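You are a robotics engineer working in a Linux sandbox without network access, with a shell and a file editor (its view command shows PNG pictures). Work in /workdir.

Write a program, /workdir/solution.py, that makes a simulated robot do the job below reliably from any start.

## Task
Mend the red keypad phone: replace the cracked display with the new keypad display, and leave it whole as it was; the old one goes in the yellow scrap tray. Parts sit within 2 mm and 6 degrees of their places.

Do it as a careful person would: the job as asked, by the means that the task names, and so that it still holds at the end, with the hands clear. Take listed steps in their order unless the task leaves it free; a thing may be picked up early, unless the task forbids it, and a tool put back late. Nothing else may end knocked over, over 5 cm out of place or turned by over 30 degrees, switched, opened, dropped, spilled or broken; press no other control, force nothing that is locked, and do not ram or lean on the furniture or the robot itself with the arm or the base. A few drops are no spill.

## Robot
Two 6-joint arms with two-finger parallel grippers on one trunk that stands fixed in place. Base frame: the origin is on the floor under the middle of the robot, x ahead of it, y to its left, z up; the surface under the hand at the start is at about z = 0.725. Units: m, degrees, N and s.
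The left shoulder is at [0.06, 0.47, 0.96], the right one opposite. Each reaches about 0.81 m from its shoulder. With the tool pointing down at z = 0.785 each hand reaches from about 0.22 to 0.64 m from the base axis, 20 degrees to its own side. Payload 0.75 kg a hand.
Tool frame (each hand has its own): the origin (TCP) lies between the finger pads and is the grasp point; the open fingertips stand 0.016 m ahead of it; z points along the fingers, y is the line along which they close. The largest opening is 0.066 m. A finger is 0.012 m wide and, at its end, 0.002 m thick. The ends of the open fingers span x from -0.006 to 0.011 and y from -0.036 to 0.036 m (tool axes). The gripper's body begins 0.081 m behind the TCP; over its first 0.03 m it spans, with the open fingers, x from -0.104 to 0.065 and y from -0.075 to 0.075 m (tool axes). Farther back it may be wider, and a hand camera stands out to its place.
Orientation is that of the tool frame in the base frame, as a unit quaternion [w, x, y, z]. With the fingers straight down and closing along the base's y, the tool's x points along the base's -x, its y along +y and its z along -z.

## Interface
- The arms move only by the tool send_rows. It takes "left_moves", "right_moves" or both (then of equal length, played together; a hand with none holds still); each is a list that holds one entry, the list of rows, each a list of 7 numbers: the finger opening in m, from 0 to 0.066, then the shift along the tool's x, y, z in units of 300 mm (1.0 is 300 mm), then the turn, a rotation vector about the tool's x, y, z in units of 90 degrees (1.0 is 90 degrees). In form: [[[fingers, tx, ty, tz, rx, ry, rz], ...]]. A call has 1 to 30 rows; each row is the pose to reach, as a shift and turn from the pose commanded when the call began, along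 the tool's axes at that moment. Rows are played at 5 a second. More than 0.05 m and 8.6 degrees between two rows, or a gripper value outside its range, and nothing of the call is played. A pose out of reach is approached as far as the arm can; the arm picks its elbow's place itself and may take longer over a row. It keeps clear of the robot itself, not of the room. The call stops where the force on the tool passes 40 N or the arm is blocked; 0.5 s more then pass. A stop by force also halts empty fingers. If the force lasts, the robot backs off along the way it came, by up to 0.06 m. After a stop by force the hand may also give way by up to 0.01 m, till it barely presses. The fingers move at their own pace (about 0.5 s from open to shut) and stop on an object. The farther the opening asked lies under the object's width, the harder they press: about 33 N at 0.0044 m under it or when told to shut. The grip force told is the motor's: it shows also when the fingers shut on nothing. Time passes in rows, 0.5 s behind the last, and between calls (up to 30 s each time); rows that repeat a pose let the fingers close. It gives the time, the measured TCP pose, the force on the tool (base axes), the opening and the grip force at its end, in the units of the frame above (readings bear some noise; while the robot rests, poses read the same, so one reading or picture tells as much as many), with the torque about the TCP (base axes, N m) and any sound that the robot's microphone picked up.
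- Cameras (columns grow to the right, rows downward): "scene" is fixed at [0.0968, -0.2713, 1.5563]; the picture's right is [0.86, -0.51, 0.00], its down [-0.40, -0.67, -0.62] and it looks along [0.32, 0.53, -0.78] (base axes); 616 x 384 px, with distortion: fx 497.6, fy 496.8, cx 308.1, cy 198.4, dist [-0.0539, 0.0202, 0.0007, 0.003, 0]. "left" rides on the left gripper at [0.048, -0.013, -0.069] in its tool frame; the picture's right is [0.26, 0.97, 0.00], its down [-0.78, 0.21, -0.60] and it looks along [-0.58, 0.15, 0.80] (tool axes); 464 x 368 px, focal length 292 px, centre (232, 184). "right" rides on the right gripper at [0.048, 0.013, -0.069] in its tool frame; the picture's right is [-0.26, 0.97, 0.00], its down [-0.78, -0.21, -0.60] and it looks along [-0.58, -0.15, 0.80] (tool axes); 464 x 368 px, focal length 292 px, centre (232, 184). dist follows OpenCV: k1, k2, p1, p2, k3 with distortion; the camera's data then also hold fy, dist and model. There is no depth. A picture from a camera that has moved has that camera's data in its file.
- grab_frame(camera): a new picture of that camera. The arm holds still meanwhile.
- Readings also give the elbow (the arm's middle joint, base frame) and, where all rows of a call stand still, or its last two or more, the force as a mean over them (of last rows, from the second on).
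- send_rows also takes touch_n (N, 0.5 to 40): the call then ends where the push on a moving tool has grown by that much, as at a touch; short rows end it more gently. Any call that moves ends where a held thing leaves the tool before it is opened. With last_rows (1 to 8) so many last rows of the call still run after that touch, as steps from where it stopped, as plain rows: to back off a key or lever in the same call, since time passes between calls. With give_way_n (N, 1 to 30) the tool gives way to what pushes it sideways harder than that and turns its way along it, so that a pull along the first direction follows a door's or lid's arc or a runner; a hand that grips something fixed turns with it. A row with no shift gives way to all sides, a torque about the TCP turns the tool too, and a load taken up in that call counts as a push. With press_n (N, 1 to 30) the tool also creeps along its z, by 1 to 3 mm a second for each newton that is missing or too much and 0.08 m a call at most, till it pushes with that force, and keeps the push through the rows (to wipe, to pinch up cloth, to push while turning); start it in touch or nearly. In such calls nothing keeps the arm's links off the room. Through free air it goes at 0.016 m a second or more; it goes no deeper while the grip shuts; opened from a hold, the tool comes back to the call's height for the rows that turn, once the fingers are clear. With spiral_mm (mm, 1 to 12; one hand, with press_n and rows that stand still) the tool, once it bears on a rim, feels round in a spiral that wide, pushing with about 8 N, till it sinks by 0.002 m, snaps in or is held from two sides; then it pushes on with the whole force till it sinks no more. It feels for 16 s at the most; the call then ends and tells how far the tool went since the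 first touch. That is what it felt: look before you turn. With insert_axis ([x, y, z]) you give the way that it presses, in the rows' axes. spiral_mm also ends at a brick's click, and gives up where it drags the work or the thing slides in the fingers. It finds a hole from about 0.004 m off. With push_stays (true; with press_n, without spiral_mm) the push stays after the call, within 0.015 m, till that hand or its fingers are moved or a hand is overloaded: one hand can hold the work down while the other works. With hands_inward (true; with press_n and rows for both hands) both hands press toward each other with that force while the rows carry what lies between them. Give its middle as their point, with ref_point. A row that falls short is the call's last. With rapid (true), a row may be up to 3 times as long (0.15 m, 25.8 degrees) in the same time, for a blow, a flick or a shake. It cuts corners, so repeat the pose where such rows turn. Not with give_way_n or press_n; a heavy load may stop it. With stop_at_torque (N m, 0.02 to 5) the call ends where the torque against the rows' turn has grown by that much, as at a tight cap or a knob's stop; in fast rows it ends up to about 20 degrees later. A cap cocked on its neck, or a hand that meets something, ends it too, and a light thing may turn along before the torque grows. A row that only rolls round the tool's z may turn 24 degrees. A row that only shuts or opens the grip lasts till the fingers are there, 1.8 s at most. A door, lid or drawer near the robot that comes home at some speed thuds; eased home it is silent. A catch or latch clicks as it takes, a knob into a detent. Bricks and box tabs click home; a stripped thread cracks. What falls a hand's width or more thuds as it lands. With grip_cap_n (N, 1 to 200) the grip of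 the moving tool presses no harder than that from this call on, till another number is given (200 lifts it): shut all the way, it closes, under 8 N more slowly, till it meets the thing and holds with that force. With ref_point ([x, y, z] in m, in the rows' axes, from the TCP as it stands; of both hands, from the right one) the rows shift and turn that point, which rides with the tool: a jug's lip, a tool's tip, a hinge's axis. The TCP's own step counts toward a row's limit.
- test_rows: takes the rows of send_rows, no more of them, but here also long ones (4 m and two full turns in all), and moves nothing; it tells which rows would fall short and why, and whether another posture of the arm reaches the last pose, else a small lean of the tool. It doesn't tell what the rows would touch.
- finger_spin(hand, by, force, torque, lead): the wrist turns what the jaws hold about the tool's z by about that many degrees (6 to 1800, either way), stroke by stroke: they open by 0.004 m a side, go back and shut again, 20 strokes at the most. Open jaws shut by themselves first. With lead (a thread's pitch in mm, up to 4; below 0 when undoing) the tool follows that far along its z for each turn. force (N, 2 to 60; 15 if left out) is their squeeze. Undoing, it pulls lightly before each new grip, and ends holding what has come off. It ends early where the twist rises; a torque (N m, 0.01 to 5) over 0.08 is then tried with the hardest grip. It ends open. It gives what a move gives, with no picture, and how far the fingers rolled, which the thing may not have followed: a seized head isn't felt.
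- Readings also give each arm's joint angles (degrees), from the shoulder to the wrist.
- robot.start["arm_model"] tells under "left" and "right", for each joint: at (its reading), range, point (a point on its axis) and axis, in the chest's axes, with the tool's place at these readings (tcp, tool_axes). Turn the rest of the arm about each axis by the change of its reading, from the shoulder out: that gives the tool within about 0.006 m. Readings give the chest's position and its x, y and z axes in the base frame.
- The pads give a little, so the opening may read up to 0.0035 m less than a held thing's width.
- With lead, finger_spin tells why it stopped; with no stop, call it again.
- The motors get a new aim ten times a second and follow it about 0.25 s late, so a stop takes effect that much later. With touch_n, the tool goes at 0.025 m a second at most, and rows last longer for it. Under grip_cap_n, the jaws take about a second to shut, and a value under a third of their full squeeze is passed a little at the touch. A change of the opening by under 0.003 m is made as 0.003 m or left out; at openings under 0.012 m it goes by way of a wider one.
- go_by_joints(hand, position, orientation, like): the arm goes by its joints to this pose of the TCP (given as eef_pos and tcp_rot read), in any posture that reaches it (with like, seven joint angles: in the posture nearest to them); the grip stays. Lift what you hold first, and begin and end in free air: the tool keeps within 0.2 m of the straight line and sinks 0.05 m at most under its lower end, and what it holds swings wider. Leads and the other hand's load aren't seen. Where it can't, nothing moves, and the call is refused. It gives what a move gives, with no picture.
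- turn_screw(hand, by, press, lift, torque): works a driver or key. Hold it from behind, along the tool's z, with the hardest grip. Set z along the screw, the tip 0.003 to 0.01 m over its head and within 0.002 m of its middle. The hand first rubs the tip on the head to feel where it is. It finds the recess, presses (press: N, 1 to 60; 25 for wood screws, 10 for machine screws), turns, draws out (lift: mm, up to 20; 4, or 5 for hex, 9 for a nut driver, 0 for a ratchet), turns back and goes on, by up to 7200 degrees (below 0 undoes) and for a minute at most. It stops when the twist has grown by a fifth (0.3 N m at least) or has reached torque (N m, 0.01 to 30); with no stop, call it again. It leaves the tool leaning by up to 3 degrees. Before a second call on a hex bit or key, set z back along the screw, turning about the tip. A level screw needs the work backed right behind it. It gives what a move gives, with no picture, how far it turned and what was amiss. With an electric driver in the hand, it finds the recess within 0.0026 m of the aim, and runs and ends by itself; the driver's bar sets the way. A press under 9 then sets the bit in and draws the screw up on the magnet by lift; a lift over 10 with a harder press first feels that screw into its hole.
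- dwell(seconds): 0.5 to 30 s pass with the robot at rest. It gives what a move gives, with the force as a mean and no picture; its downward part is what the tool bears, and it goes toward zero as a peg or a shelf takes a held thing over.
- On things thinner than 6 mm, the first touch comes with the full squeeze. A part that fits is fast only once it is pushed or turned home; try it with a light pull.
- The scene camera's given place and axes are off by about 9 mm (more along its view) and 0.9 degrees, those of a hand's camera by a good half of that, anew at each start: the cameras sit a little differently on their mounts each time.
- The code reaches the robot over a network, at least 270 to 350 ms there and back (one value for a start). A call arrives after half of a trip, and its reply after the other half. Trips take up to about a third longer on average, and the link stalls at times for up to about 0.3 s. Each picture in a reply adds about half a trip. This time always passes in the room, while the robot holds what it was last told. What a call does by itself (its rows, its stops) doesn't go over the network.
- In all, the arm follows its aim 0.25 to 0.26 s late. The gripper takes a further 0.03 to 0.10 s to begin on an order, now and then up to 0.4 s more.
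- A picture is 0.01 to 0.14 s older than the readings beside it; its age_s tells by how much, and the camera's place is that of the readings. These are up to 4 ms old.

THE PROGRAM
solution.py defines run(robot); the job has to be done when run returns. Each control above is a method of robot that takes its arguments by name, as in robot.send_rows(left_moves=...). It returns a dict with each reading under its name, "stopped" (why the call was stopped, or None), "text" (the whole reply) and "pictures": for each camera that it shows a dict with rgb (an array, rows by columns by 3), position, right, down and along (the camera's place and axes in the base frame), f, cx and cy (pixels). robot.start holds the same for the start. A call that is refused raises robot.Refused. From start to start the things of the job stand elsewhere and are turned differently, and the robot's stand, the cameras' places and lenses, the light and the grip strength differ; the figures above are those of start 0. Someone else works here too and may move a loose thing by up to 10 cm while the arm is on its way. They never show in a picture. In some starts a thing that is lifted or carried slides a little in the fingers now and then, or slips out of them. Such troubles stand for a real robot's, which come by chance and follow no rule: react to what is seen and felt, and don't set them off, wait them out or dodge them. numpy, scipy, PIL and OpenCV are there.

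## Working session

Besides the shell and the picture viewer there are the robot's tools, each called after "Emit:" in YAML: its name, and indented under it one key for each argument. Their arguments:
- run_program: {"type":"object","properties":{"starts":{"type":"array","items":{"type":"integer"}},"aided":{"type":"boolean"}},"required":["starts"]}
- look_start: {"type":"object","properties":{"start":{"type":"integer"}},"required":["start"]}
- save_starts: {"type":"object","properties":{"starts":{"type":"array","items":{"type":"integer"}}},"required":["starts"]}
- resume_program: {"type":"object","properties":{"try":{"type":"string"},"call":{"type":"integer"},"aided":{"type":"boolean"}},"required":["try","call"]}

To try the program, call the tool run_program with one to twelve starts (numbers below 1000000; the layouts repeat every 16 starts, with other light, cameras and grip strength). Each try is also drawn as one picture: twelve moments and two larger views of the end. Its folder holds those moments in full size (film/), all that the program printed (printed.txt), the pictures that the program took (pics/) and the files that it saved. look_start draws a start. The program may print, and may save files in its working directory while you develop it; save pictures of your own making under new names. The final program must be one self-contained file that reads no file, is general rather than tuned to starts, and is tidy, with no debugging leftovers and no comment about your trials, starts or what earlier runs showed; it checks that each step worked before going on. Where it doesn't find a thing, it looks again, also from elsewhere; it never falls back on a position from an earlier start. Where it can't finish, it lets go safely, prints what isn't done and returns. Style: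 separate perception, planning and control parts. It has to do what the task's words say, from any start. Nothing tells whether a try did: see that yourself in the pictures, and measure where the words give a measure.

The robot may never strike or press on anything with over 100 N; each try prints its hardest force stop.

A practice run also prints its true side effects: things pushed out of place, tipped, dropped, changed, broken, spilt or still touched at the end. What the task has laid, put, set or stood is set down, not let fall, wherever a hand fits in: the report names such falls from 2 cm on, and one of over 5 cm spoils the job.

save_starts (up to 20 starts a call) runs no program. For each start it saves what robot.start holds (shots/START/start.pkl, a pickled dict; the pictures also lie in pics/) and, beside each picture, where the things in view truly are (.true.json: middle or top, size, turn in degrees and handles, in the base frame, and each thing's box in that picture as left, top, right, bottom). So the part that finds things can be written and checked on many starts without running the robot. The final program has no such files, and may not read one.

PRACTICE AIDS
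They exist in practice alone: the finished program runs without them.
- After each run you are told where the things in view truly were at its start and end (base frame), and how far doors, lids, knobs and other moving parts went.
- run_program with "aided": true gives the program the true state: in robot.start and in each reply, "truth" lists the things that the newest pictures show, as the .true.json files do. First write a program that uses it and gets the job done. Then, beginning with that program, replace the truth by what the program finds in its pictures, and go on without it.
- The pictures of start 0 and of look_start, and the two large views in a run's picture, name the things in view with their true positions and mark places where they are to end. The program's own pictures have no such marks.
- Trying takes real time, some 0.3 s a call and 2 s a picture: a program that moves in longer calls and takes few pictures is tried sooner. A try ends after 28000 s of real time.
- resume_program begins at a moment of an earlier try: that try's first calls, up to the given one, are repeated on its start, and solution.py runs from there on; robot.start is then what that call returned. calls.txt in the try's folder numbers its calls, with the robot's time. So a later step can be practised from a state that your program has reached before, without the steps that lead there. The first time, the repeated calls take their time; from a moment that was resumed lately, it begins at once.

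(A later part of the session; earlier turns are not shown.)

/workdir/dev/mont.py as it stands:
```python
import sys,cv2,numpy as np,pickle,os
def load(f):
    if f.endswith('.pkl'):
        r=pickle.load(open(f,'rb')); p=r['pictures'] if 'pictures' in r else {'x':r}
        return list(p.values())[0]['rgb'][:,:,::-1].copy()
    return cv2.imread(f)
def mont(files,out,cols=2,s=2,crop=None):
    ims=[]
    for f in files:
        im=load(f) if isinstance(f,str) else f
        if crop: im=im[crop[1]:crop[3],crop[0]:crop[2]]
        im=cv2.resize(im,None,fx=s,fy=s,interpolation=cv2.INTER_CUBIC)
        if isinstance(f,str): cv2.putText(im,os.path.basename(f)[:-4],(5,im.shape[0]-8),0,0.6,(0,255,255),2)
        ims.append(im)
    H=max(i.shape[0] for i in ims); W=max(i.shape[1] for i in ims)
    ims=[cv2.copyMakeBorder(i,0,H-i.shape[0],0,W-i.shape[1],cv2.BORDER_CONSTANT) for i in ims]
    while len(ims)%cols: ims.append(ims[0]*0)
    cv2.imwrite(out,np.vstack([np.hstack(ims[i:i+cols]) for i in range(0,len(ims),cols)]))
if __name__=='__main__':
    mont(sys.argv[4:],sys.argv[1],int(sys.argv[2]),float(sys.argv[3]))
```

View /workdir/tmp/m.png

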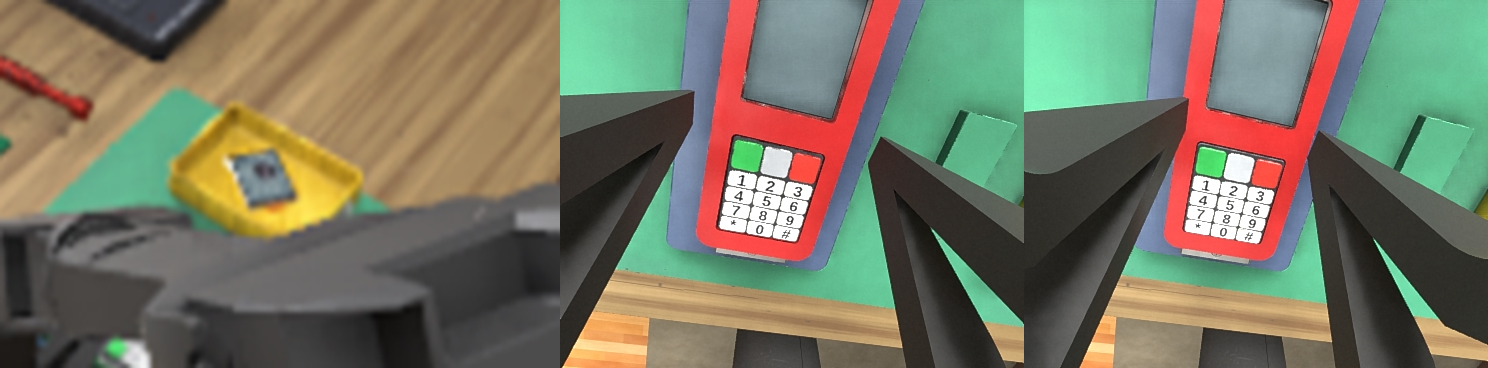

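Emit:
run_program:
  starts: [528,529,530,531,532,533,534,535,540,541,542,543]

```text
start 528: the program ran to its end; ended at 412 s after 280 calls; force stops 0; side effects: none; picture: runs/093_start528/film.png
truly, at the start (base frame, m): new keypad display middle [0.368, 0.075, 0.738], turned -90.0 degrees; grey keypad middle [0.343, 0.17, 0.763], turned -90.0 degrees; keypad phone body middle [0.37, 0.17, 0.753], turned -90.0 degrees; steel display bezel middle [0.392, 0.17, 0.76], turned -90.0 degrees; red front cover middle [0.37, 0.17, 0.76], turned -90.0 degrees; cracked display middle [0.392, 0.17, 0.758], turned -90.0 degrees; scrap top [0.37, -0.01, 0.733], turned -90.0 degrees; phone vice middle [0.37, 0.17, 0.742], turned -90.0 degrees; green repair mat middle [0.37, 0.17, 0.73], turned -90.0 degrees; spare battery middle [0.55, 0.265, 0.727], turned -84.0 degrees; yellow scrap tray middle [0.37, -0.01, 0.74], turned -90.0 degrees; spare battery middle [0.562, 0.18, 0.727], turned -93.0 degrees; spare battery middle [0.574, 0.095, 0.727], turned -88.0 degrees; yellow cleaning sponge middle [0.665, 0.215, 0.733]; charger switch middle [0.525, -0.15, 0.747], turned to -12.0 degrees (shut -12.0, open 12.0); red screwdriver middle [0.57, 0.013, 0.732], turned -86.0 degrees
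truly, at the end (base frame, m): new keypad display middle [0.391, 0.17, 0.758], turned -90.0 degrees; grey keypad middle [0.342, 0.17, 0.763], turned -90.0 degrees; steel display bezel middle [0.392, 0.17, 0.76], turned -91.0 degrees; red front cover middle [0.37, 0.17, 0.76], turned -90.0 degrees; cracked display middle [0.371, -0.009, 0.735], turned -138.0 degrees; scrap top [0.37, -0.01, 0.733], turned -90.0 degrees; phone vice middle [0.37, 0.17, 0.742], turned -90.0 degrees; green repair mat middle [0.37, 0.17, 0.73], turned -90.0 degrees; heat knob middle [0.563, -0.457, 0.761], turned to 0.0 degrees (shut 0.0, open 120.0); spare battery middle [0.55, 0.265, 0.727], turned -84.0 degrees; charger switch middle [0.525, -0.15, 0.747], turned to -12.0 degrees (shut -12.0, open 12.0); spare battery middle [0.562, 0.18, 0.727], turned -93.0 degrees; battery charger middle [0.57, -0.12, 0.737], turned -90.0 degrees; stand rest middle [0.653, 0.592, 0.764], turned to 0.0 degrees (shut -15.0, open 30.0); yellow cleaning sponge middle [0.665, 0.215, 0.733]; yellow scrap tray middle [0.37, -0.01, 0.74], turned -90.0 degrees
truly, parts that move: charger switch turns from -12 (shut) to 12 (open) degrees: -12 at the start, -12 to -12 on the way, -12 at the end; heat knob turns from 0 (shut) to 120 (open) degrees: 0 at the start, 0 to 0 on the way, 0 at the end; stand rest turns from -15 (shut) to 30 (open) degrees: 0 at the start, 0 to 0 on the way, 0 at the end

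start 529: the program ran to its end; ended at 461 s after 304 calls; force stops 0; side effects: none; picture: runs/093_start529/film.png
truly, at the start (base frame, m): new keypad display middle [0.467, -0.025, 0.738], turned -90.0 degrees; grey keypad middle [0.443, 0.07, 0.763], turned -90.0 degrees; keypad phone body middle [0.47, 0.07, 0.753], turned -90.0 degrees; steel display bezel middle [0.492, 0.07, 0.76], turned -90.0 degrees; red front cover middle [0.47, 0.07, 0.76], turned -90.0 degrees; cracked display middle [0.492, 0.07, 0.758], turned -90.0 degrees; scrap top [0.47, -0.11, 0.733], turned -90.0 degrees; yellow scrap tray middle [0.47, -0.11, 0.74], turned -90.0 degrees; phone vice middle [0.47, 0.07, 0.742], turned -90.0 degrees; green repair mat middle [0.47, 0.07, 0.73], turned -90.0 degrees; charger switch middle [0.625, -0.25, 0.747], turned to -12.0 degrees (shut -12.0, open 12.0); red screwdriver middle [0.67, -0.087, 0.732], turned -86.0 degrees; battery charger middle [0.67, -0.22, 0.737], turned -90.0 degrees
truly, at the end (base frame, m): new keypad display middle [0.491, 0.07, 0.758], turned -90.0 degrees; grey keypad middle [0.442, 0.07, 0.763], turned -90.0 degrees; keypad phone body middle [0.47, 0.07, 0.753], turned -90.0 degrees; steel display bezel middle [0.491, 0.07, 0.76], turned -90.0 degrees; red front cover middle [0.47, 0.07, 0.76], turned -90.0 degrees; cracked display middle [0.473, -0.114, 0.735], turned -138.0 degrees; yellow scrap tray middle [0.47, -0.11, 0.74], turned -90.0 degrees; charger switch middle [0.625, -0.25, 0.747], turned to -12.0 degrees (shut -12.0, open 12.0); phone vice middle [0.47, 0.07, 0.742], turned -90.0 degrees; green repair mat middle [0.47, 0.07, 0.73], turned -90.0 degrees; heat knob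 middle [0.663, -0.557, 0.761], turned to 0.0 degrees (shut 0.0, open 120.0); battery charger middle [0.67, -0.22, 0.737], turned -90.0 degrees
truly, parts that move: charger switch turns from -12 (shut) to 12 (open) degrees: -12 at the start, -12 to -12 on the way, -12 at the end; heat knob turns from 0 (shut) to 120 (open) degrees: 0 at the start, 0 to 0 on the way, 0 at the end; stand rest turns from -15 (shut) to 30 (open) degrees: 0 at the start, 0 to 0 on the way, 0 at the end

start 530: the program ran to its end; ended at 501 s after 330 calls; force stops 0; side effects: none; picture: runs/093_start530/film.png
truly, at the start (base frame, m): new keypad display middle [0.367, -0.075, 0.738], turned -90.0 degrees; grey keypad middle [0.343, 0.02, 0.763], turned -90.0 degrees; keypad phone body middle [0.37, 0.02, 0.753], turned -90.0 degrees; steel display bezel middle [0.392, 0.02, 0.76], turned -90.0 degrees; red front cover middle [0.37, 0.02, 0.76], turned -90.0 degrees; cracked display middle [0.392, 0.02, 0.758], turned -90.0 degrees; scrap top [0.37, -0.16, 0.733], turned -90.0 degrees; yellow scrap tray middle [0.37, -0.16, 0.74], turned -90.0 degrees; charger switch middle [0.525, -0.3, 0.747], turned to -12.0 degrees (shut -12.0, open 12.0); red screwdriver middle [0.57, -0.137, 0.732], turned -86.0 degrees; battery charger middle [0.57, -0.27, 0.737], turned -90.0 degrees; phone vice middle [0.37, 0.02, 0.742], turned -90.0 degrees; green repair mat middle [0.37, 0.02, 0.73], turned -90.0 degrees; spare battery middle [0.574, -0.055, 0.727], turned -88.0 degrees; spare battery middle [0.562, 0.03, 0.727], turned -93.0 degrees; spare battery middle [0.55, 0.115, 0.727], turned -84.0 degrees
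truly, at the end (base frame, m): new keypad display middle [0.392, 0.019, 0.758], turned -90.0 degrees; grey keypad middle [0.343, 0.02, 0.763], turned -90.0 degrees; keypad phone body middle [0.37, 0.02, 0.753], turned -90.0 degrees; steel display bezel middle [0.392, 0.019, 0.76], turned -91.0 degrees; red front cover middle [0.37, 0.02, 0.76], turned -90.0 degrees; cracked display middle [0.372, -0.159, 0.735], turned -138.0 degrees; scrap top [0.37, -0.16, 0.733], turned -90.0 degrees; yellow scrap tray middle [0.37, -0.16, 0.74], turned -90.0 degrees; battery charger middle [0.57, -0.27, 0.737], turned -90.0 degrees; stand rest middle [0.653, 0.442, 0.764], turned to 0.0 degrees (shut -15.0, open 30.0); red screwdriver middle [0.57, -0.137, 0.732], turned -86.0 degrees; phone stand middle [0.672, 0.43, 0.74], turned -152.0 degrees; green repair mat middle [0.37, 0.02, 0.73], turned -90.0 degrees; phone vice middle [0.37, 0.02, 0.742], turned -90.0 degrees
truly, parts that move: charger switch turns from -12 (shut) to 12 (open) degrees: -12 at the start, -12 to -12 on the way, -12 at the end; heat knob turns from 0 (shut) to 120 (open) degrees: 0 at the start, 0 to 0 on the way, 0 at the end; stand rest turns from -15 (shut) to 30 (open) degrees: 0 at the start, 0 to 0 on the way, 0 at the end

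start 531: the program ran to its end; ended at 442 s after 286 calls; force stops 0; side effects: none; picture: runs/093_start531/film.png
truly, at the start (base frame, m): new keypad display middle [0.368, 0.075, 0.738], turned -90.0 degrees; grey keypad middle [0.343, 0.17, 0.763], turned -90.0 degrees; keypad phone body middle [0.37, 0.17, 0.753], turned -90.0 degrees; red front cover middle [0.37, 0.17, 0.76], turned -90.0 degrees; cracked display middle [0.392, 0.17, 0.758], turned -90.0 degrees; scrap top [0.345, -0.014, 0.733], turned -102.0 degrees; yellow scrap tray middle [0.345, -0.014, 0.74], turned -102.0 degrees; phone vice middle [0.37, 0.17, 0.742], turned -90.0 degrees; green repair mat middle [0.37, 0.17, 0.73], turned -90.0 degrees; charger switch middle [0.525, -0.15, 0.747], turned to -12.0 degrees (shut -12.0, open 12.0); red screwdriver middle [0.57, 0.013, 0.732], turned -86.0 degrees; spare battery middle [0.55, 0.265, 0.727], turned -84.0 degrees; battery charger middle [0.57, -0.12, 0.737], turned -90.0 degrees; spare battery middle [0.574, 0.095, 0.727], turned -88.0 degrees; spare battery middle [0.562, 0.18, 0.727], turned -93.0 degrees; yellow cleaning sponge middle [0.665, 0.215, 0.733]
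truly, at the end (base frame, m): new keypad display middle [0.392, 0.17, 0.758], turned -90.0 degrees; grey keypad middle [0.343, 0.17, 0.763], turned -90.0 degrees; keypad phone body middle [0.37, 0.17, 0.753], turned -90.0 degrees; steel display bezel middle [0.392, 0.17, 0.76], turned -90.0 degrees; red front cover middle [0.37, 0.17, 0.76], turned -90.0 degrees; cracked display middle [0.342, -0.015, 0.735], turned -90.0 degrees; scrap top [0.345, -0.014, 0.733], turned -102.0 degrees; phone vice middle [0.37, 0.17, 0.742], turned -90.0 degrees; heat knob middle [0.563, -0.457, 0.761], turned to 0.0 degrees (shut 0.0, open 120.0); green repair mat middle [0.37, 0.17, 0.73], turned -90.0 degrees; spare battery middle [0.55, 0.265, 0.727], turned -84.0 degrees; spare battery middle [0.562, 0.18, 0.727], turned -93.0 degrees; battery charger middle [0.57, -0.12, 0.737], turned -90.0 degrees; stand rest middle [0.653, 0.592, 0.764], turned to 0.0 degrees (shut -15.0, open 30.0); yellow cleaning sponge middle [0.665, 0.215, 0.733]; yellow scrap tray middle [0.345, -0.014, 0.74], turned -102.0 degrees
truly, parts that move: charger switch turns from -12 (shut) to 12 (open) degrees: -12 at the start, -12 to -12 on the way, -12 at the end; heat knob turns from 0 (shut) to 120 (open) degrees: 0 at the start, 0 to 0 on the way, 0 at the end; stand rest turns from -15 (shut) to 30 (open) degrees: 0 at the start, 0 to 0 on the way, 0 at the end

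start 532: the program ran to its end; ended at 507 s after 334 calls; force stops 0; side effects: none; picture: runs/093_start532/film.png
truly, at the start (base frame, m): new keypad display middle [0.317, -0.075, 0.738], turned -90.0 degrees; grey keypad middle [0.293, 0.02, 0.763], turned -90.0 degrees; keypad phone body middle [0.32, 0.02, 0.753], turned -90.0 degrees; steel display bezel middle [0.342, 0.02, 0.76], turned -90.0 degrees; red front cover middle [0.32, 0.02, 0.76], turned -90.0 degrees; cracked display middle [0.342, 0.02, 0.758], turned -90.0 degrees; scrap top [0.332, -0.166, 0.733], turned -81.0 degrees; phone vice middle [0.32, 0.02, 0.742], turned -90.0 degrees; green repair mat middle [0.32, 0.02, 0.73], turned -90.0 degrees; yellow scrap tray middle [0.332, -0.166, 0.74], turned -81.0 degrees; charger switch middle [0.475, -0.3, 0.747], turned to -12.0 degrees (shut -12.0, open 12.0); spare battery middle [0.5, 0.115, 0.727], turned -84.0 degrees; red screwdriver middle [0.52, -0.137, 0.732], turned -86.0 degrees; battery charger middle [0.52, -0.27, 0.737], turned -90.0 degrees; spare battery middle [0.512, 0.03, 0.727], turned -93.0 degrees; spare battery middle [0.524, -0.055, 0.727], turned -88.0 degrees
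truly, at the end (base frame, m): new keypad display middle [0.341, 0.02, 0.758], turned -90.0 degrees; grey keypad middle [0.292, 0.02, 0.763], turned -90.0 degrees; steel display bezel middle [0.341, 0.02, 0.76], turned -91.0 degrees; red front cover middle [0.32, 0.02, 0.76], turned -90.0 degrees; cracked display middle [0.33, -0.165, 0.735], turned -93.0 degrees; scrap top [0.332, -0.166, 0.733], turned -81.0 degrees; battery charger middle [0.52, -0.27, 0.737], turned -90.0 degrees; yellow scrap tray middle [0.332, -0.166, 0.74], turned -81.0 degrees; stand rest middle [0.603, 0.442, 0.764], turned to 0.0 degrees (shut -15.0, open 30.0); cleaning brush middle [0.58, 0.525, 0.735], turned -136.0 degrees; phone stand middle [0.622, 0.43, 0.74], turned -152.0 degrees; red screwdriver middle [0.52, -0.137, 0.732], turned -86.0 degrees; green circuit board middle [0.606, 0.509, 0.726], turned -103.0 degrees; spare battery middle [0.5, 0.115, 0.727], turned -84.0 degrees; black cover plate middle [0.588, 0.588, 0.726], turned -111.0 degrees; bunch of keys middle [0.594, 0.591, 0.73], turned -110.0 degrees
truly, parts that move: charger switch turns from -12 (shut) to 12 (open) degrees: -12 at the start, -12 to -12 on the way, -12 at the end; stand rest turns from -15 (shut) to 30 (open) degrees: 0 at the start, 0 to 0 on the way, 0 at the end

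start 533: the program ran to its end; ended at 424 s after 307 calls; force stops 0; side effects: none; picture: runs/093_start533/film.png
truly, at the start (base frame, m): new keypad display middle [0.367, 0.025, 0.738], turned -90.0 degrees; grey keypad middle [0.342, 0.12, 0.763], turned -90.0 degrees; keypad phone body middle [0.37, 0.12, 0.753], turned -90.0 degrees; steel display bezel middle [0.391, 0.12, 0.76], turned -90.0 degrees; red front cover middle [0.37, 0.12, 0.76], turned -90.0 degrees; cracked display middle [0.391, 0.12, 0.758], turned -90.0 degrees; scrap top [0.37, -0.06, 0.733], turned -90.0 degrees; phone vice middle [0.37, 0.12, 0.742], turned -90.0 degrees; green repair mat middle [0.37, 0.12, 0.73], turned -90.0 degrees; yellow scrap tray middle [0.37, -0.06, 0.74], turned -90.0 degrees; spare battery middle [0.55, 0.215, 0.727], turned -84.0 degrees; spare battery middle [0.562, 0.13, 0.727], turned -93.0 degrees; spare battery middle [0.574, 0.045, 0.727], turned -88.0 degrees; charger switch middle [0.525, -0.2, 0.747], turned to -12.0 degrees (shut -12.0, open 12.0); red screwdriver middle [0.57, -0.037, 0.732], turned -86.0 degrees; yellow cleaning sponge middle [0.665, 0.165, 0.733]
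truly, at the end (base frame, m): new keypad display middle [0.391, 0.12, 0.758], turned -90.0 degrees; grey keypad middle [0.342, 0.12, 0.763], turned -90.0 degrees; keypad phone body middle [0.37, 0.12, 0.753], turned -90.0 degrees; steel display bezel middle [0.391, 0.12, 0.76], turned -90.0 degrees; red front cover middle [0.37, 0.12, 0.76], turned -90.0 degrees; cracked display middle [0.372, -0.062, 0.735], turned -138.0 degrees; scrap top [0.37, -0.06, 0.733], turned -90.0 degrees; heat knob middle [0.563, -0.507, 0.761], turned to 0.0 degrees (shut 0.0, open 120.0); charger switch middle [0.525, -0.2, 0.747], turned to -12.0 degrees (shut -12.0, open 12.0); phone vice middle [0.37, 0.12, 0.742], turned -90.0 degrees; green repair mat middle [0.37, 0.12, 0.73], turned -90.0 degrees; spare battery middle [0.55, 0.215, 0.727], turned -84.0 degrees; battery charger middle [0.57, -0.17, 0.737], turned -90.0 degrees; yellow scrap tray middle [0.37, -0.06, 0.74], turned -90.0 degrees; stand rest middle [0.653, 0.542, 0.764], turned to 0.0 degrees (shut -15.0, open 30.0); spare battery middle [0.562, 0.13, 0.727], turned -93.0 degrees
truly, parts that move: charger switch turns from -12 (shut) to 12 (open) degrees: -12 at the start, -12 to -12 on the way, -12 at the end; heat knob turns from 0 (shut) to 120 (open) degrees: 0 at the start, 0 to 0 on the way, 0 at the end; stand rest turns from -15 (shut) to 30 (open) degrees: 0 at the start, 0 to 0 on the way, 0 at the end

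start 534: the program ran to its end; ended at 517 s after 350 calls; force stops 0; side effects: none; picture: runs/093_start534/film.png
truly, at the start (base frame, m): new keypad display middle [0.417, -0.025, 0.738], turned -90.0 degrees; grey keypad middle [0.392, 0.07, 0.763], turned -90.0 degrees; keypad phone body middle [0.42, 0.07, 0.753], turned -90.0 degrees; steel display bezel middle [0.441, 0.07, 0.76], turned -90.0 degrees; red front cover middle [0.42, 0.07, 0.76], turned -90.0 degrees; cracked display middle [0.441, 0.07, 0.758], turned -90.0 degrees; scrap top [0.325, -0.052, 0.733], turned 5.0 degrees; yellow scrap tray middle [0.325, -0.052, 0.74], turned 5.0 degrees; phone vice middle [0.42, 0.07, 0.742], turned -90.0 degrees; green repair mat middle [0.42, 0.07, 0.73], turned -90.0 degrees; spare battery middle [0.6, 0.165, 0.727], turned -84.0 degrees; charger switch middle [0.575, -0.25, 0.747], turned to -12.0 degrees (shut -12.0, open 12.0); red screwdriver middle [0.62, -0.087, 0.732], turned -86.0 degrees; spare battery middle [0.612, 0.08, 0.727], turned -93.0 degrees; battery charger middle [0.62, -0.22, 0.737], turned -90.0 degrees; spare battery middle [0.624, -0.005, 0.727], turned -88.0 degrees
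truly, at the end (base frame, m): new keypad display middle [0.441, 0.07, 0.758], turned -90.0 degrees; grey keypad middle [0.392, 0.07, 0.763], turned -90.0 degrees; steel display bezel middle [0.441, 0.07, 0.76], turned -91.0 degrees; red front cover middle [0.42, 0.07, 0.76], turned -90.0 degrees; cracked display middle [0.325, -0.05, 0.735], turned -174.0 degrees; scrap top [0.325, -0.052, 0.733], turned 6.0 degrees; charger switch middle [0.575, -0.25, 0.747], turned to -12.0 degrees (shut -12.0, open 12.0); heat knob middle [0.613, -0.557, 0.761], turned to 0.0 degrees (shut 0.0, open 120.0); phone vice middle [0.42, 0.07, 0.742], turned -90.0 degrees; green repair mat middle [0.42, 0.07, 0.73], turned -90.0 degrees; battery charger middle [0.62, -0.22, 0.737], turned -90.0 degrees; yellow scrap tray middle [0.325, -0.052, 0.74], turned 6.0 degrees; spare battery middle [0.6, 0.165, 0.727], turned -84.0 degrees; stand rest middle [0.703, 0.492, 0.764], turned to 0.0 degrees (shut -15.0, open 30.0)
truly, parts that move: charger switch turns from -12 (shut) to 12 (open) degrees: -12 at the start, -12 to -12 on the way, -12 at the end; stand rest turns from -15 (shut) to 30 (open) degrees: 0 at the start, 0 to 0 on the way, 0 at the end; heat knob turns from 0 (shut) to 120 (open) degrees: 0 at the start, 0 to 0 on the way, 0 at the end

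start 535: the program ran to its end; ended at 548 s after 362 calls; force stops 0; side effects: none; picture: runs/093_start535/film.png
truly, at the start (base frame, m): new keypad display middle [0.368, 0.075, 0.738], turned -90.0 degrees; grey keypad middle [0.343, 0.17, 0.763], turned -90.0 degrees; keypad phone body middle [0.37, 0.17, 0.753], turned -90.0 degrees; steel display bezel middle [0.392, 0.17, 0.76], turned -90.0 degrees; red front cover middle [0.37, 0.17, 0.76], turned -90.0 degrees; cracked display middle [0.392, 0.17, 0.758], turned -90.0 degrees; scrap top [0.37, -0.01, 0.733], turned -90.0 degrees; yellow scrap tray middle [0.37, -0.01, 0.74], turned -90.0 degrees; phone vice middle [0.37, 0.17, 0.742], turned -90.0 degrees; green repair mat middle [0.37, 0.17, 0.73], turned -90.0 degrees; spare battery middle [0.55, 0.265, 0.727], turned -84.0 degrees; spare battery middle [0.562, 0.18, 0.727], turned -93.0 degrees; charger switch middle [0.525, -0.15, 0.747], turned to -12.0 degrees (shut -12.0, open 12.0); red screwdriver middle [0.57, 0.013, 0.732], turned -86.0 degrees; stand rest middle [0.653, 0.592, 0.764], turned to 0.0 degrees (shut -15.0, open 30.0); yellow cleaning sponge middle [0.665, 0.215, 0.733]
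truly, at the end (base frame, m): new keypad display middle [0.391, 0.17, 0.758], turned -90.0 degrees; grey keypad middle [0.342, 0.17, 0.763], turned -90.0 degrees; keypad phone body middle [0.37, 0.17, 0.753], turned -90.0 degrees; steel display bezel middle [0.392, 0.17, 0.76], turned -90.0 degrees; red front cover middle [0.37, 0.17, 0.76], turned -91.0 degrees; cracked display middle [0.37, -0.01, 0.735], turned -138.0 degrees; scrap top [0.37, -0.01, 0.733], turned -90.0 degrees; phone vice middle [0.37, 0.17, 0.742], turned -90.0 degrees; heat knob middle [0.563, -0.457, 0.761], turned to 0.0 degrees (shut 0.0, open 120.0); green repair mat middle [0.37, 0.17, 0.73], turned -90.0 degrees; spare battery middle [0.55, 0.265, 0.727], turned -84.0 degrees; spare battery middle [0.562, 0.18, 0.727], turned -93.0 degrees; battery charger middle [0.57, -0.12, 0.737], turned -90.0 degrees; stand rest middle [0.653, 0.592, 0.764], turned to 0.0 degrees (shut -15.0, open 30.0); yellow cleaning sponge middle [0.665, 0.215, 0.733]; yellow scrap tray middle [0.37, -0.01, 0.74], turned -90.0 degrees
truly, parts that move: charger switch turns from -12 (shut) to 12 (open) degrees: -12 at the start, -12 to -12 on the way, -12 at the end; stand rest turns from -15 (shut) to 30 (open) degrees: 0 at the start, 0 to 0 on the way, 0 at the end; heat knob turns from 0 (shut) to 120 (open) degrees: 0 at the start, 0 to 0 on the way, 0 at the end
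trouble: a move ended early (stopped in row 5 (left hand): the held thing left the tool; the commanded pose is now the measured one)
trouble: a move ended early (stopped in row 9 (left hand): the held thing left the tool; the commanded pose is now the measured one)

start 540: the program ran to its end; ended at 459 s after 309 calls; force stops 0; side effects: none; picture: runs/093_start540/film.png
truly, at the start (base frame, m): new keypad display middle [0.418, 0.075, 0.738], turned -90.0 degrees; grey keypad middle [0.393, 0.17, 0.763], turned -90.0 degrees; keypad phone body middle [0.42, 0.17, 0.753], turned -90.0 degrees; steel display bezel middle [0.442, 0.17, 0.76], turned -90.0 degrees; red front cover middle [0.42, 0.17, 0.76], turned -90.0 degrees; cracked display middle [0.442, 0.17, 0.758], turned -90.0 degrees; scrap top [0.42, -0.01, 0.733], turned -90.0 degrees; yellow scrap tray middle [0.42, -0.01, 0.74], turned -90.0 degrees; phone vice middle [0.42, 0.17, 0.742], turned -90.0 degrees; spare battery middle [0.6, 0.265, 0.727], turned -84.0 degrees; green repair mat middle [0.42, 0.17, 0.73], turned -90.0 degrees; spare battery middle [0.612, 0.18, 0.727], turned -93.0 degrees; charger switch middle [0.575, -0.15, 0.747], turned to -12.0 degrees (shut -12.0, open 12.0); red screwdriver middle [0.62, 0.013, 0.732], turned -86.0 degrees; yellow cleaning sponge middle [0.715, 0.215, 0.733]; battery charger middle [0.62, -0.12, 0.737], turned -90.0 degrees
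truly, at the end (base frame, m): new keypad display middle [0.442, 0.17, 0.758], turned -90.0 degrees; grey keypad middle [0.393, 0.17, 0.763], turned -90.0 degrees; keypad phone body middle [0.42, 0.17, 0.753], turned -90.0 degrees; steel display bezel middle [0.442, 0.17, 0.76], turned -91.0 degrees; red front cover middle [0.42, 0.17, 0.76], turned -90.0 degrees; phone vice middle [0.42, 0.17, 0.742], turned -90.0 degrees; green repair mat middle [0.42, 0.17, 0.73], turned -90.0 degrees; heat knob middle [0.613, -0.457, 0.761], turned to 0.0 degrees (shut 0.0, open 120.0); spare battery middle [0.6, 0.265, 0.727], turned -84.0 degrees; charger switch middle [0.575, -0.15, 0.747], turned to -12.0 degrees (shut -12.0, open 12.0); spare battery middle [0.612, 0.18, 0.727], turned -93.0 degrees
truly, parts that move: charger switch turns from -12 (shut) to 12 (open) degrees: -12 at the start, -12 to -12 on the way, -12 at the end; heat knob turns from 0 (shut) to 120 (open) degrees: 0 at the start, 0 to 0 on the way, 0 at the end; stand rest turns from -15 (shut) to 30 (open) degrees: 0 at the start, 0 to 0 on the way, 0 at the end
trouble: a move ended early (stopped in row 5 (left hand): the held thing left the tool; the commanded pose is now the measured one)

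start 541: the program ran to its end; ended at 680 s after 445 calls; force stops 0; side effects: none; picture: runs/093_start541/film.png
truly, at the start (base frame, m): new keypad display middle [0.417, -0.125, 0.738], turned -90.0 degrees; grey keypad middle [0.392, -0.03, 0.763], turned -90.0 degrees; keypad phone body middle [0.42, -0.03, 0.753], turned -90.0 degrees; red front cover middle [0.42, -0.03, 0.76], turned -90.0 degrees; cracked display middle [0.441, -0.03, 0.758], turned -90.0 degrees; scrap top [0.331, -0.156, 0.733], turned -179.0 degrees; yellow scrap tray middle [0.331, -0.156, 0.74], turned -179.0 degrees; phone vice middle [0.42, -0.03, 0.742], turned -90.0 degrees; green repair mat middle [0.42, -0.03, 0.73], turned -90.0 degrees; charger switch middle [0.575, -0.35, 0.747], turned to -12.0 degrees (shut -12.0, open 12.0); red screwdriver middle [0.62, -0.187, 0.732], turned -86.0 degrees; battery charger middle [0.62, -0.32, 0.737], turned -90.0 degrees; spare battery middle [0.624, -0.105, 0.727], turned -88.0 degrees; spare battery middle [0.6, 0.065, 0.727], turned -84.0 degrees; spare battery middle [0.612, -0.02, 0.727], turned -93.0 degrees
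truly, at the end (base frame, m): new keypad display middle [0.441, -0.03, 0.758], turned -90.0 degrees; grey keypad middle [0.392, -0.03, 0.763], turned -90.0 degrees; keypad phone body middle [0.419, -0.03, 0.753], turned -90.0 degrees; red front cover middle [0.419, -0.03, 0.76], turned -90.0 degrees; cracked display middle [0.333, -0.152, 0.735], turned -167.0 degrees; scrap top [0.331, -0.156, 0.733], turned -179.0 degrees; charger switch middle [0.575, -0.35, 0.747], turned to -12.0 degrees (shut -12.0, open 12.0); yellow scrap tray middle [0.331, -0.156, 0.74], turned -179.0 degrees; battery charger middle [0.62, -0.32, 0.737], turned -90.0 degrees; red screwdriver middle [0.62, -0.187, 0.732], turned -86.0 degrees; stand rest middle [0.703, 0.392, 0.764], turned to 0.0 degrees (shut -15.0, open 30.0); phone vice middle [0.419, -0.03, 0.742], turned -90.0 degrees; cleaning brush middle [0.68, 0.475, 0.735], turned -136.0 degrees; green repair mat middle [0.42, -0.03, 0.73], turned -90.0 degrees
truly, parts that move: charger switch turns from -12 (shut) to 12 (open) degrees: -12 at the start, -12 to -12 on the way, -12 at the end; stand rest turns from -15 (shut) to 30 (open) degrees: 0 at the start, 0 to 0 on the way, 0 at the end
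trouble: the bezel does not go home

start 542: the program ran to its end; ended at 547 s after 385 calls; force stops 0; side effects: none; picture: runs/093_start542/film.png
truly, at the start (base frame, m): new keypad display middle [0.467, -0.025, 0.738], turned -90.0 degrees; grey keypad middle [0.443, 0.07, 0.763], turned -90.0 degrees; keypad phone body middle [0.47, 0.07, 0.753], turned -90.0 degrees; red front cover middle [0.47, 0.07, 0.76], turned -90.0 degrees; cracked display middle [0.492, 0.07, 0.758], turned -90.0 degrees; scrap top [0.47, -0.11, 0.733], turned -90.0 degrees; yellow scrap tray middle [0.47, -0.11, 0.74], turned -90.0 degrees; phone vice middle [0.47, 0.07, 0.742], turned -90.0 degrees; green repair mat middle [0.47, 0.07, 0.73], turned -90.0 degrees; spare battery middle [0.65, 0.165, 0.727], turned -84.0 degrees; charger switch middle [0.625, -0.25, 0.747], turned to -12.0 degrees (shut -12.0, open 12.0); spare battery middle [0.662, 0.08, 0.727], turned -93.0 degrees; red screwdriver middle [0.67, -0.087, 0.732], turned -86.0 degrees
truly, at the end (base frame, m): new keypad display middle [0.491, 0.07, 0.758], turned -90.0 degrees; grey keypad middle [0.442, 0.07, 0.763], turned -90.0 degrees; keypad phone body middle [0.47, 0.07, 0.753], turned -90.0 degrees; steel display bezel middle [0.491, 0.07, 0.76], turned -91.0 degrees; red front cover middle [0.47, 0.07, 0.76], turned -90.0 degrees; cracked display middle [0.475, -0.113, 0.735], turned -139.0 degrees; yellow scrap tray middle [0.47, -0.11, 0.74], turned -90.0 degrees; charger switch middle [0.625, -0.25, 0.747], turned to -12.0 degrees (shut -12.0, open 12.0); phone vice middle [0.47, 0.07, 0.742], turned -90.0 degrees; green repair mat middle [0.47, 0.07, 0.73], turned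 -90.0 degrees; heat knob middle [0.663, -0.557, 0.761], turned to 0.0 degrees (shut 0.0, open 120.0); battery charger middle [0.67, -0.22, 0.737], turned -90.0 degrees
truly, parts that move: charger switch turns from -12 (shut) to 12 (open) degrees: -12 at the start, -12 to -12 on the way, -12 at the end; heat knob turns from 0 (shut) to 120 (open) degrees: 0 at the start, 0 to 0 on the way, 0 at the end; stand rest turns from -15 (shut) to 30 (open) degrees: 0 at the start, 0 to 0 on the way, 0 at the end

start 543: the program ran to its end; ended at 533 s after 369 calls; force stops 0; side effects: none; picture: runs/093_start543/film.png
truly, at the start (base frame, m): new keypad display middle [0.467, -0.025, 0.738], turned -90.0 degrees; grey keypad middle [0.443, 0.07, 0.763], turned -90.0 degrees; keypad phone body middle [0.47, 0.07, 0.753], turned -90.0 degrees; steel display bezel middle [0.492, 0.07, 0.76], turned -90.0 degrees; red front cover middle [0.47, 0.07, 0.76], turned -90.0 degrees; cracked display middle [0.492, 0.07, 0.758], turned -90.0 degrees; scrap top [0.47, -0.11, 0.733], turned -90.0 degrees; phone vice middle [0.47, 0.07, 0.742], turned -90.0 degrees; green repair mat middle [0.47, 0.07, 0.73], turned -90.0 degrees; yellow scrap tray middle [0.47, -0.11, 0.74], turned -90.0 degrees; spare battery middle [0.65, 0.165, 0.727], turned -84.0 degrees; spare battery middle [0.662, 0.08, 0.727], turned -93.0 degrees; charger switch middle [0.625, -0.25, 0.747], turned to -12.0 degrees (shut -12.0, open 12.0); red screwdriver middle [0.67, -0.087, 0.732], turned -86.0 degrees; spare battery middle [0.674, -0.005, 0.727], turned -88.0 degrees; battery charger middle [0.67, -0.22, 0.737], turned -90.0 degrees
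truly, at the end (base frame, m): new keypad display middle [0.491, 0.07, 0.758], turned -90.0 degrees; grey keypad middle [0.442, 0.07, 0.763], turned -90.0 degrees; keypad phone body middle [0.47, 0.07, 0.753], turned -90.0 degrees; steel display bezel middle [0.491, 0.07, 0.76], turned -90.0 degrees; red front cover middle [0.47, 0.07, 0.76], turned -90.0 degrees; cracked display middle [0.474, -0.114, 0.735], turned -138.0 degrees; scrap top [0.47, -0.11, 0.733], turned -90.0 degrees; yellow scrap tray middle [0.47, -0.11, 0.74], turned -90.0 degrees; charger switch middle [0.625, -0.25, 0.747], turned to -12.0 degrees (shut -12.0, open 12.0); phone vice middle [0.47, 0.07, 0.742], turned -90.0 degrees; green repair mat middle [0.47, 0.07, 0.73], turned -90.0 degrees; heat knob middle [0.663, -0.557, 0.761], turned to 0.0 degrees (shut 0.0, open 120.0); battery charger middle [0.67, -0.22, 0.737], turned -90.0 degrees
truly, parts that move: charger switch turns from -12 (shut) to 12 (open) degrees: -12 at the start, -12 to -12 on the way, -12 at the end; heat knob turns from 0 (shut) to 120 (open) degrees: 0 at the start, 0 to 0 on the way, 0 at the end
trouble: a move ended early (stopped in row 4 (left hand): the held thing left the tool; the commanded pose is now the measured one)
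```

```bash
cd /workdir; for d in runs/093_*; do echo "$d: $(cat $d/printed.txt | tr '\n' '|' | cut -c1-500)"; done
```

```text
runs/093_start528: 
runs/093_start529: 
runs/093_start530: 
runs/093_start531: 
runs/093_start532: 
runs/093_start533: 
runs/093_start534: 
runs/093_start535: trouble: a move ended early (stopped in row 5 (left hand): the held thing left the tool; the commanded pose is now the measured one)|trouble: a move ended early (stopped in row 9 (left hand): the held thing left the tool; the commanded pose is now the measured one)|
runs/093_start540: trouble: a move ended early (stopped in row 5 (left hand): the held thing left the tool; the commanded pose is now the measured one)|
runs/093_start541: trouble: the bezel does not go home|
runs/093_start542: 
runs/093_start543: trouble: a move ended early (stopped in row 4 (left hand): the held thing left the tool; the commanded pose is now the measured one)|
```

View /workdir/runs/093_start540/film.png

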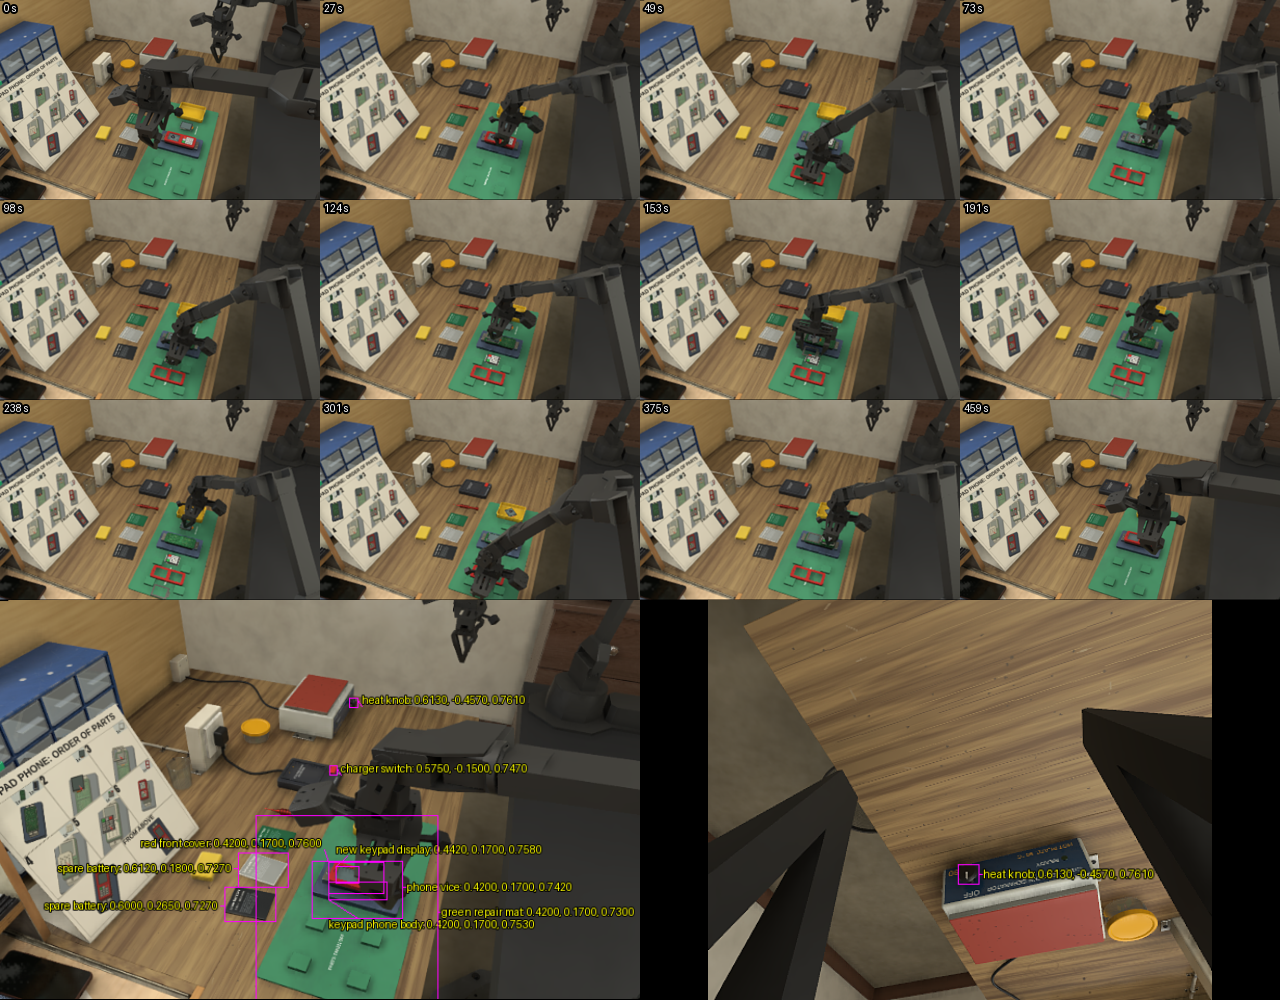

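```bash
cd /workdir; ls runs/093_start541/pics/*.png | sed 's/.*\///' | tr '\n' ' '
```

```text
000_left.png 000_right.png 000_scene.png 005_right.png 006_right.png 009_right.png 011_right.png 014_right.png 018_right.png 027_right.png 032_right.png 036_right.png 048_right.png 052_right.png 056_right.png 068_right.png 074_right.png 077_right.png 089_right.png 092_right.png 097_right.png 105_right.png 110_right.png 112_right.png 124_right.png 128_right.png 132_right.png 140_right.png 145_right.png 149_right.png 150_right.png 160_right.png 161_right.png 165_right.png 167_right.png 170_right.png 172_right.png 177_right.png 184_right.png 189_right.png 192_right.png 194_right.png 202_right.png 204_right.png 210_right.png 212_right.png 214_right.png 219_right.png 246_right.png 250_right.png 253_right.png 256_right.png 260_right.png 262_right.png 264_right.png 269_right.png 271_right.png 273_right.png 277_right.png 280_right.png 285_right.png 301_right.png 303_right.png 305_right.png 308_right.png 312_right.png 316_right.png 320_right.png 322_right.png 332_right.png 335_right.png 337_right.png 340_right.png 342_right.png 346_right.png 372_right.png 376_right.png 380_right.png 382_right.png 386_right.png 388_right.png 393_right.png 406_right.png 408_right.png 410_right.png 417_right.png 422_right.png 426_right.png 429_right.png 431_right.png 435_right.png 437_right.png 443_right.png 445_right.png 447_right.png 451_right.png 458_right.png 463_right.png 466_right.png 468_right.png 472_right.png 474_right.png 479_right.png 493_right.png 
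```

```bash
cd /workdir; P=runs/093_start541/pics; python3 dev/mont.py tmp/m.png 4 0.8 $P/256_right.png $P/280_right.png $P/285_right.png $P/301_right.png $P/305_right.png $P/312_right.png $P/346_right.png $P/372_right.png $P/393_right.png $P/406_right.png $P/451_right.png $P/493_right.png
```

```text
(no output)
```

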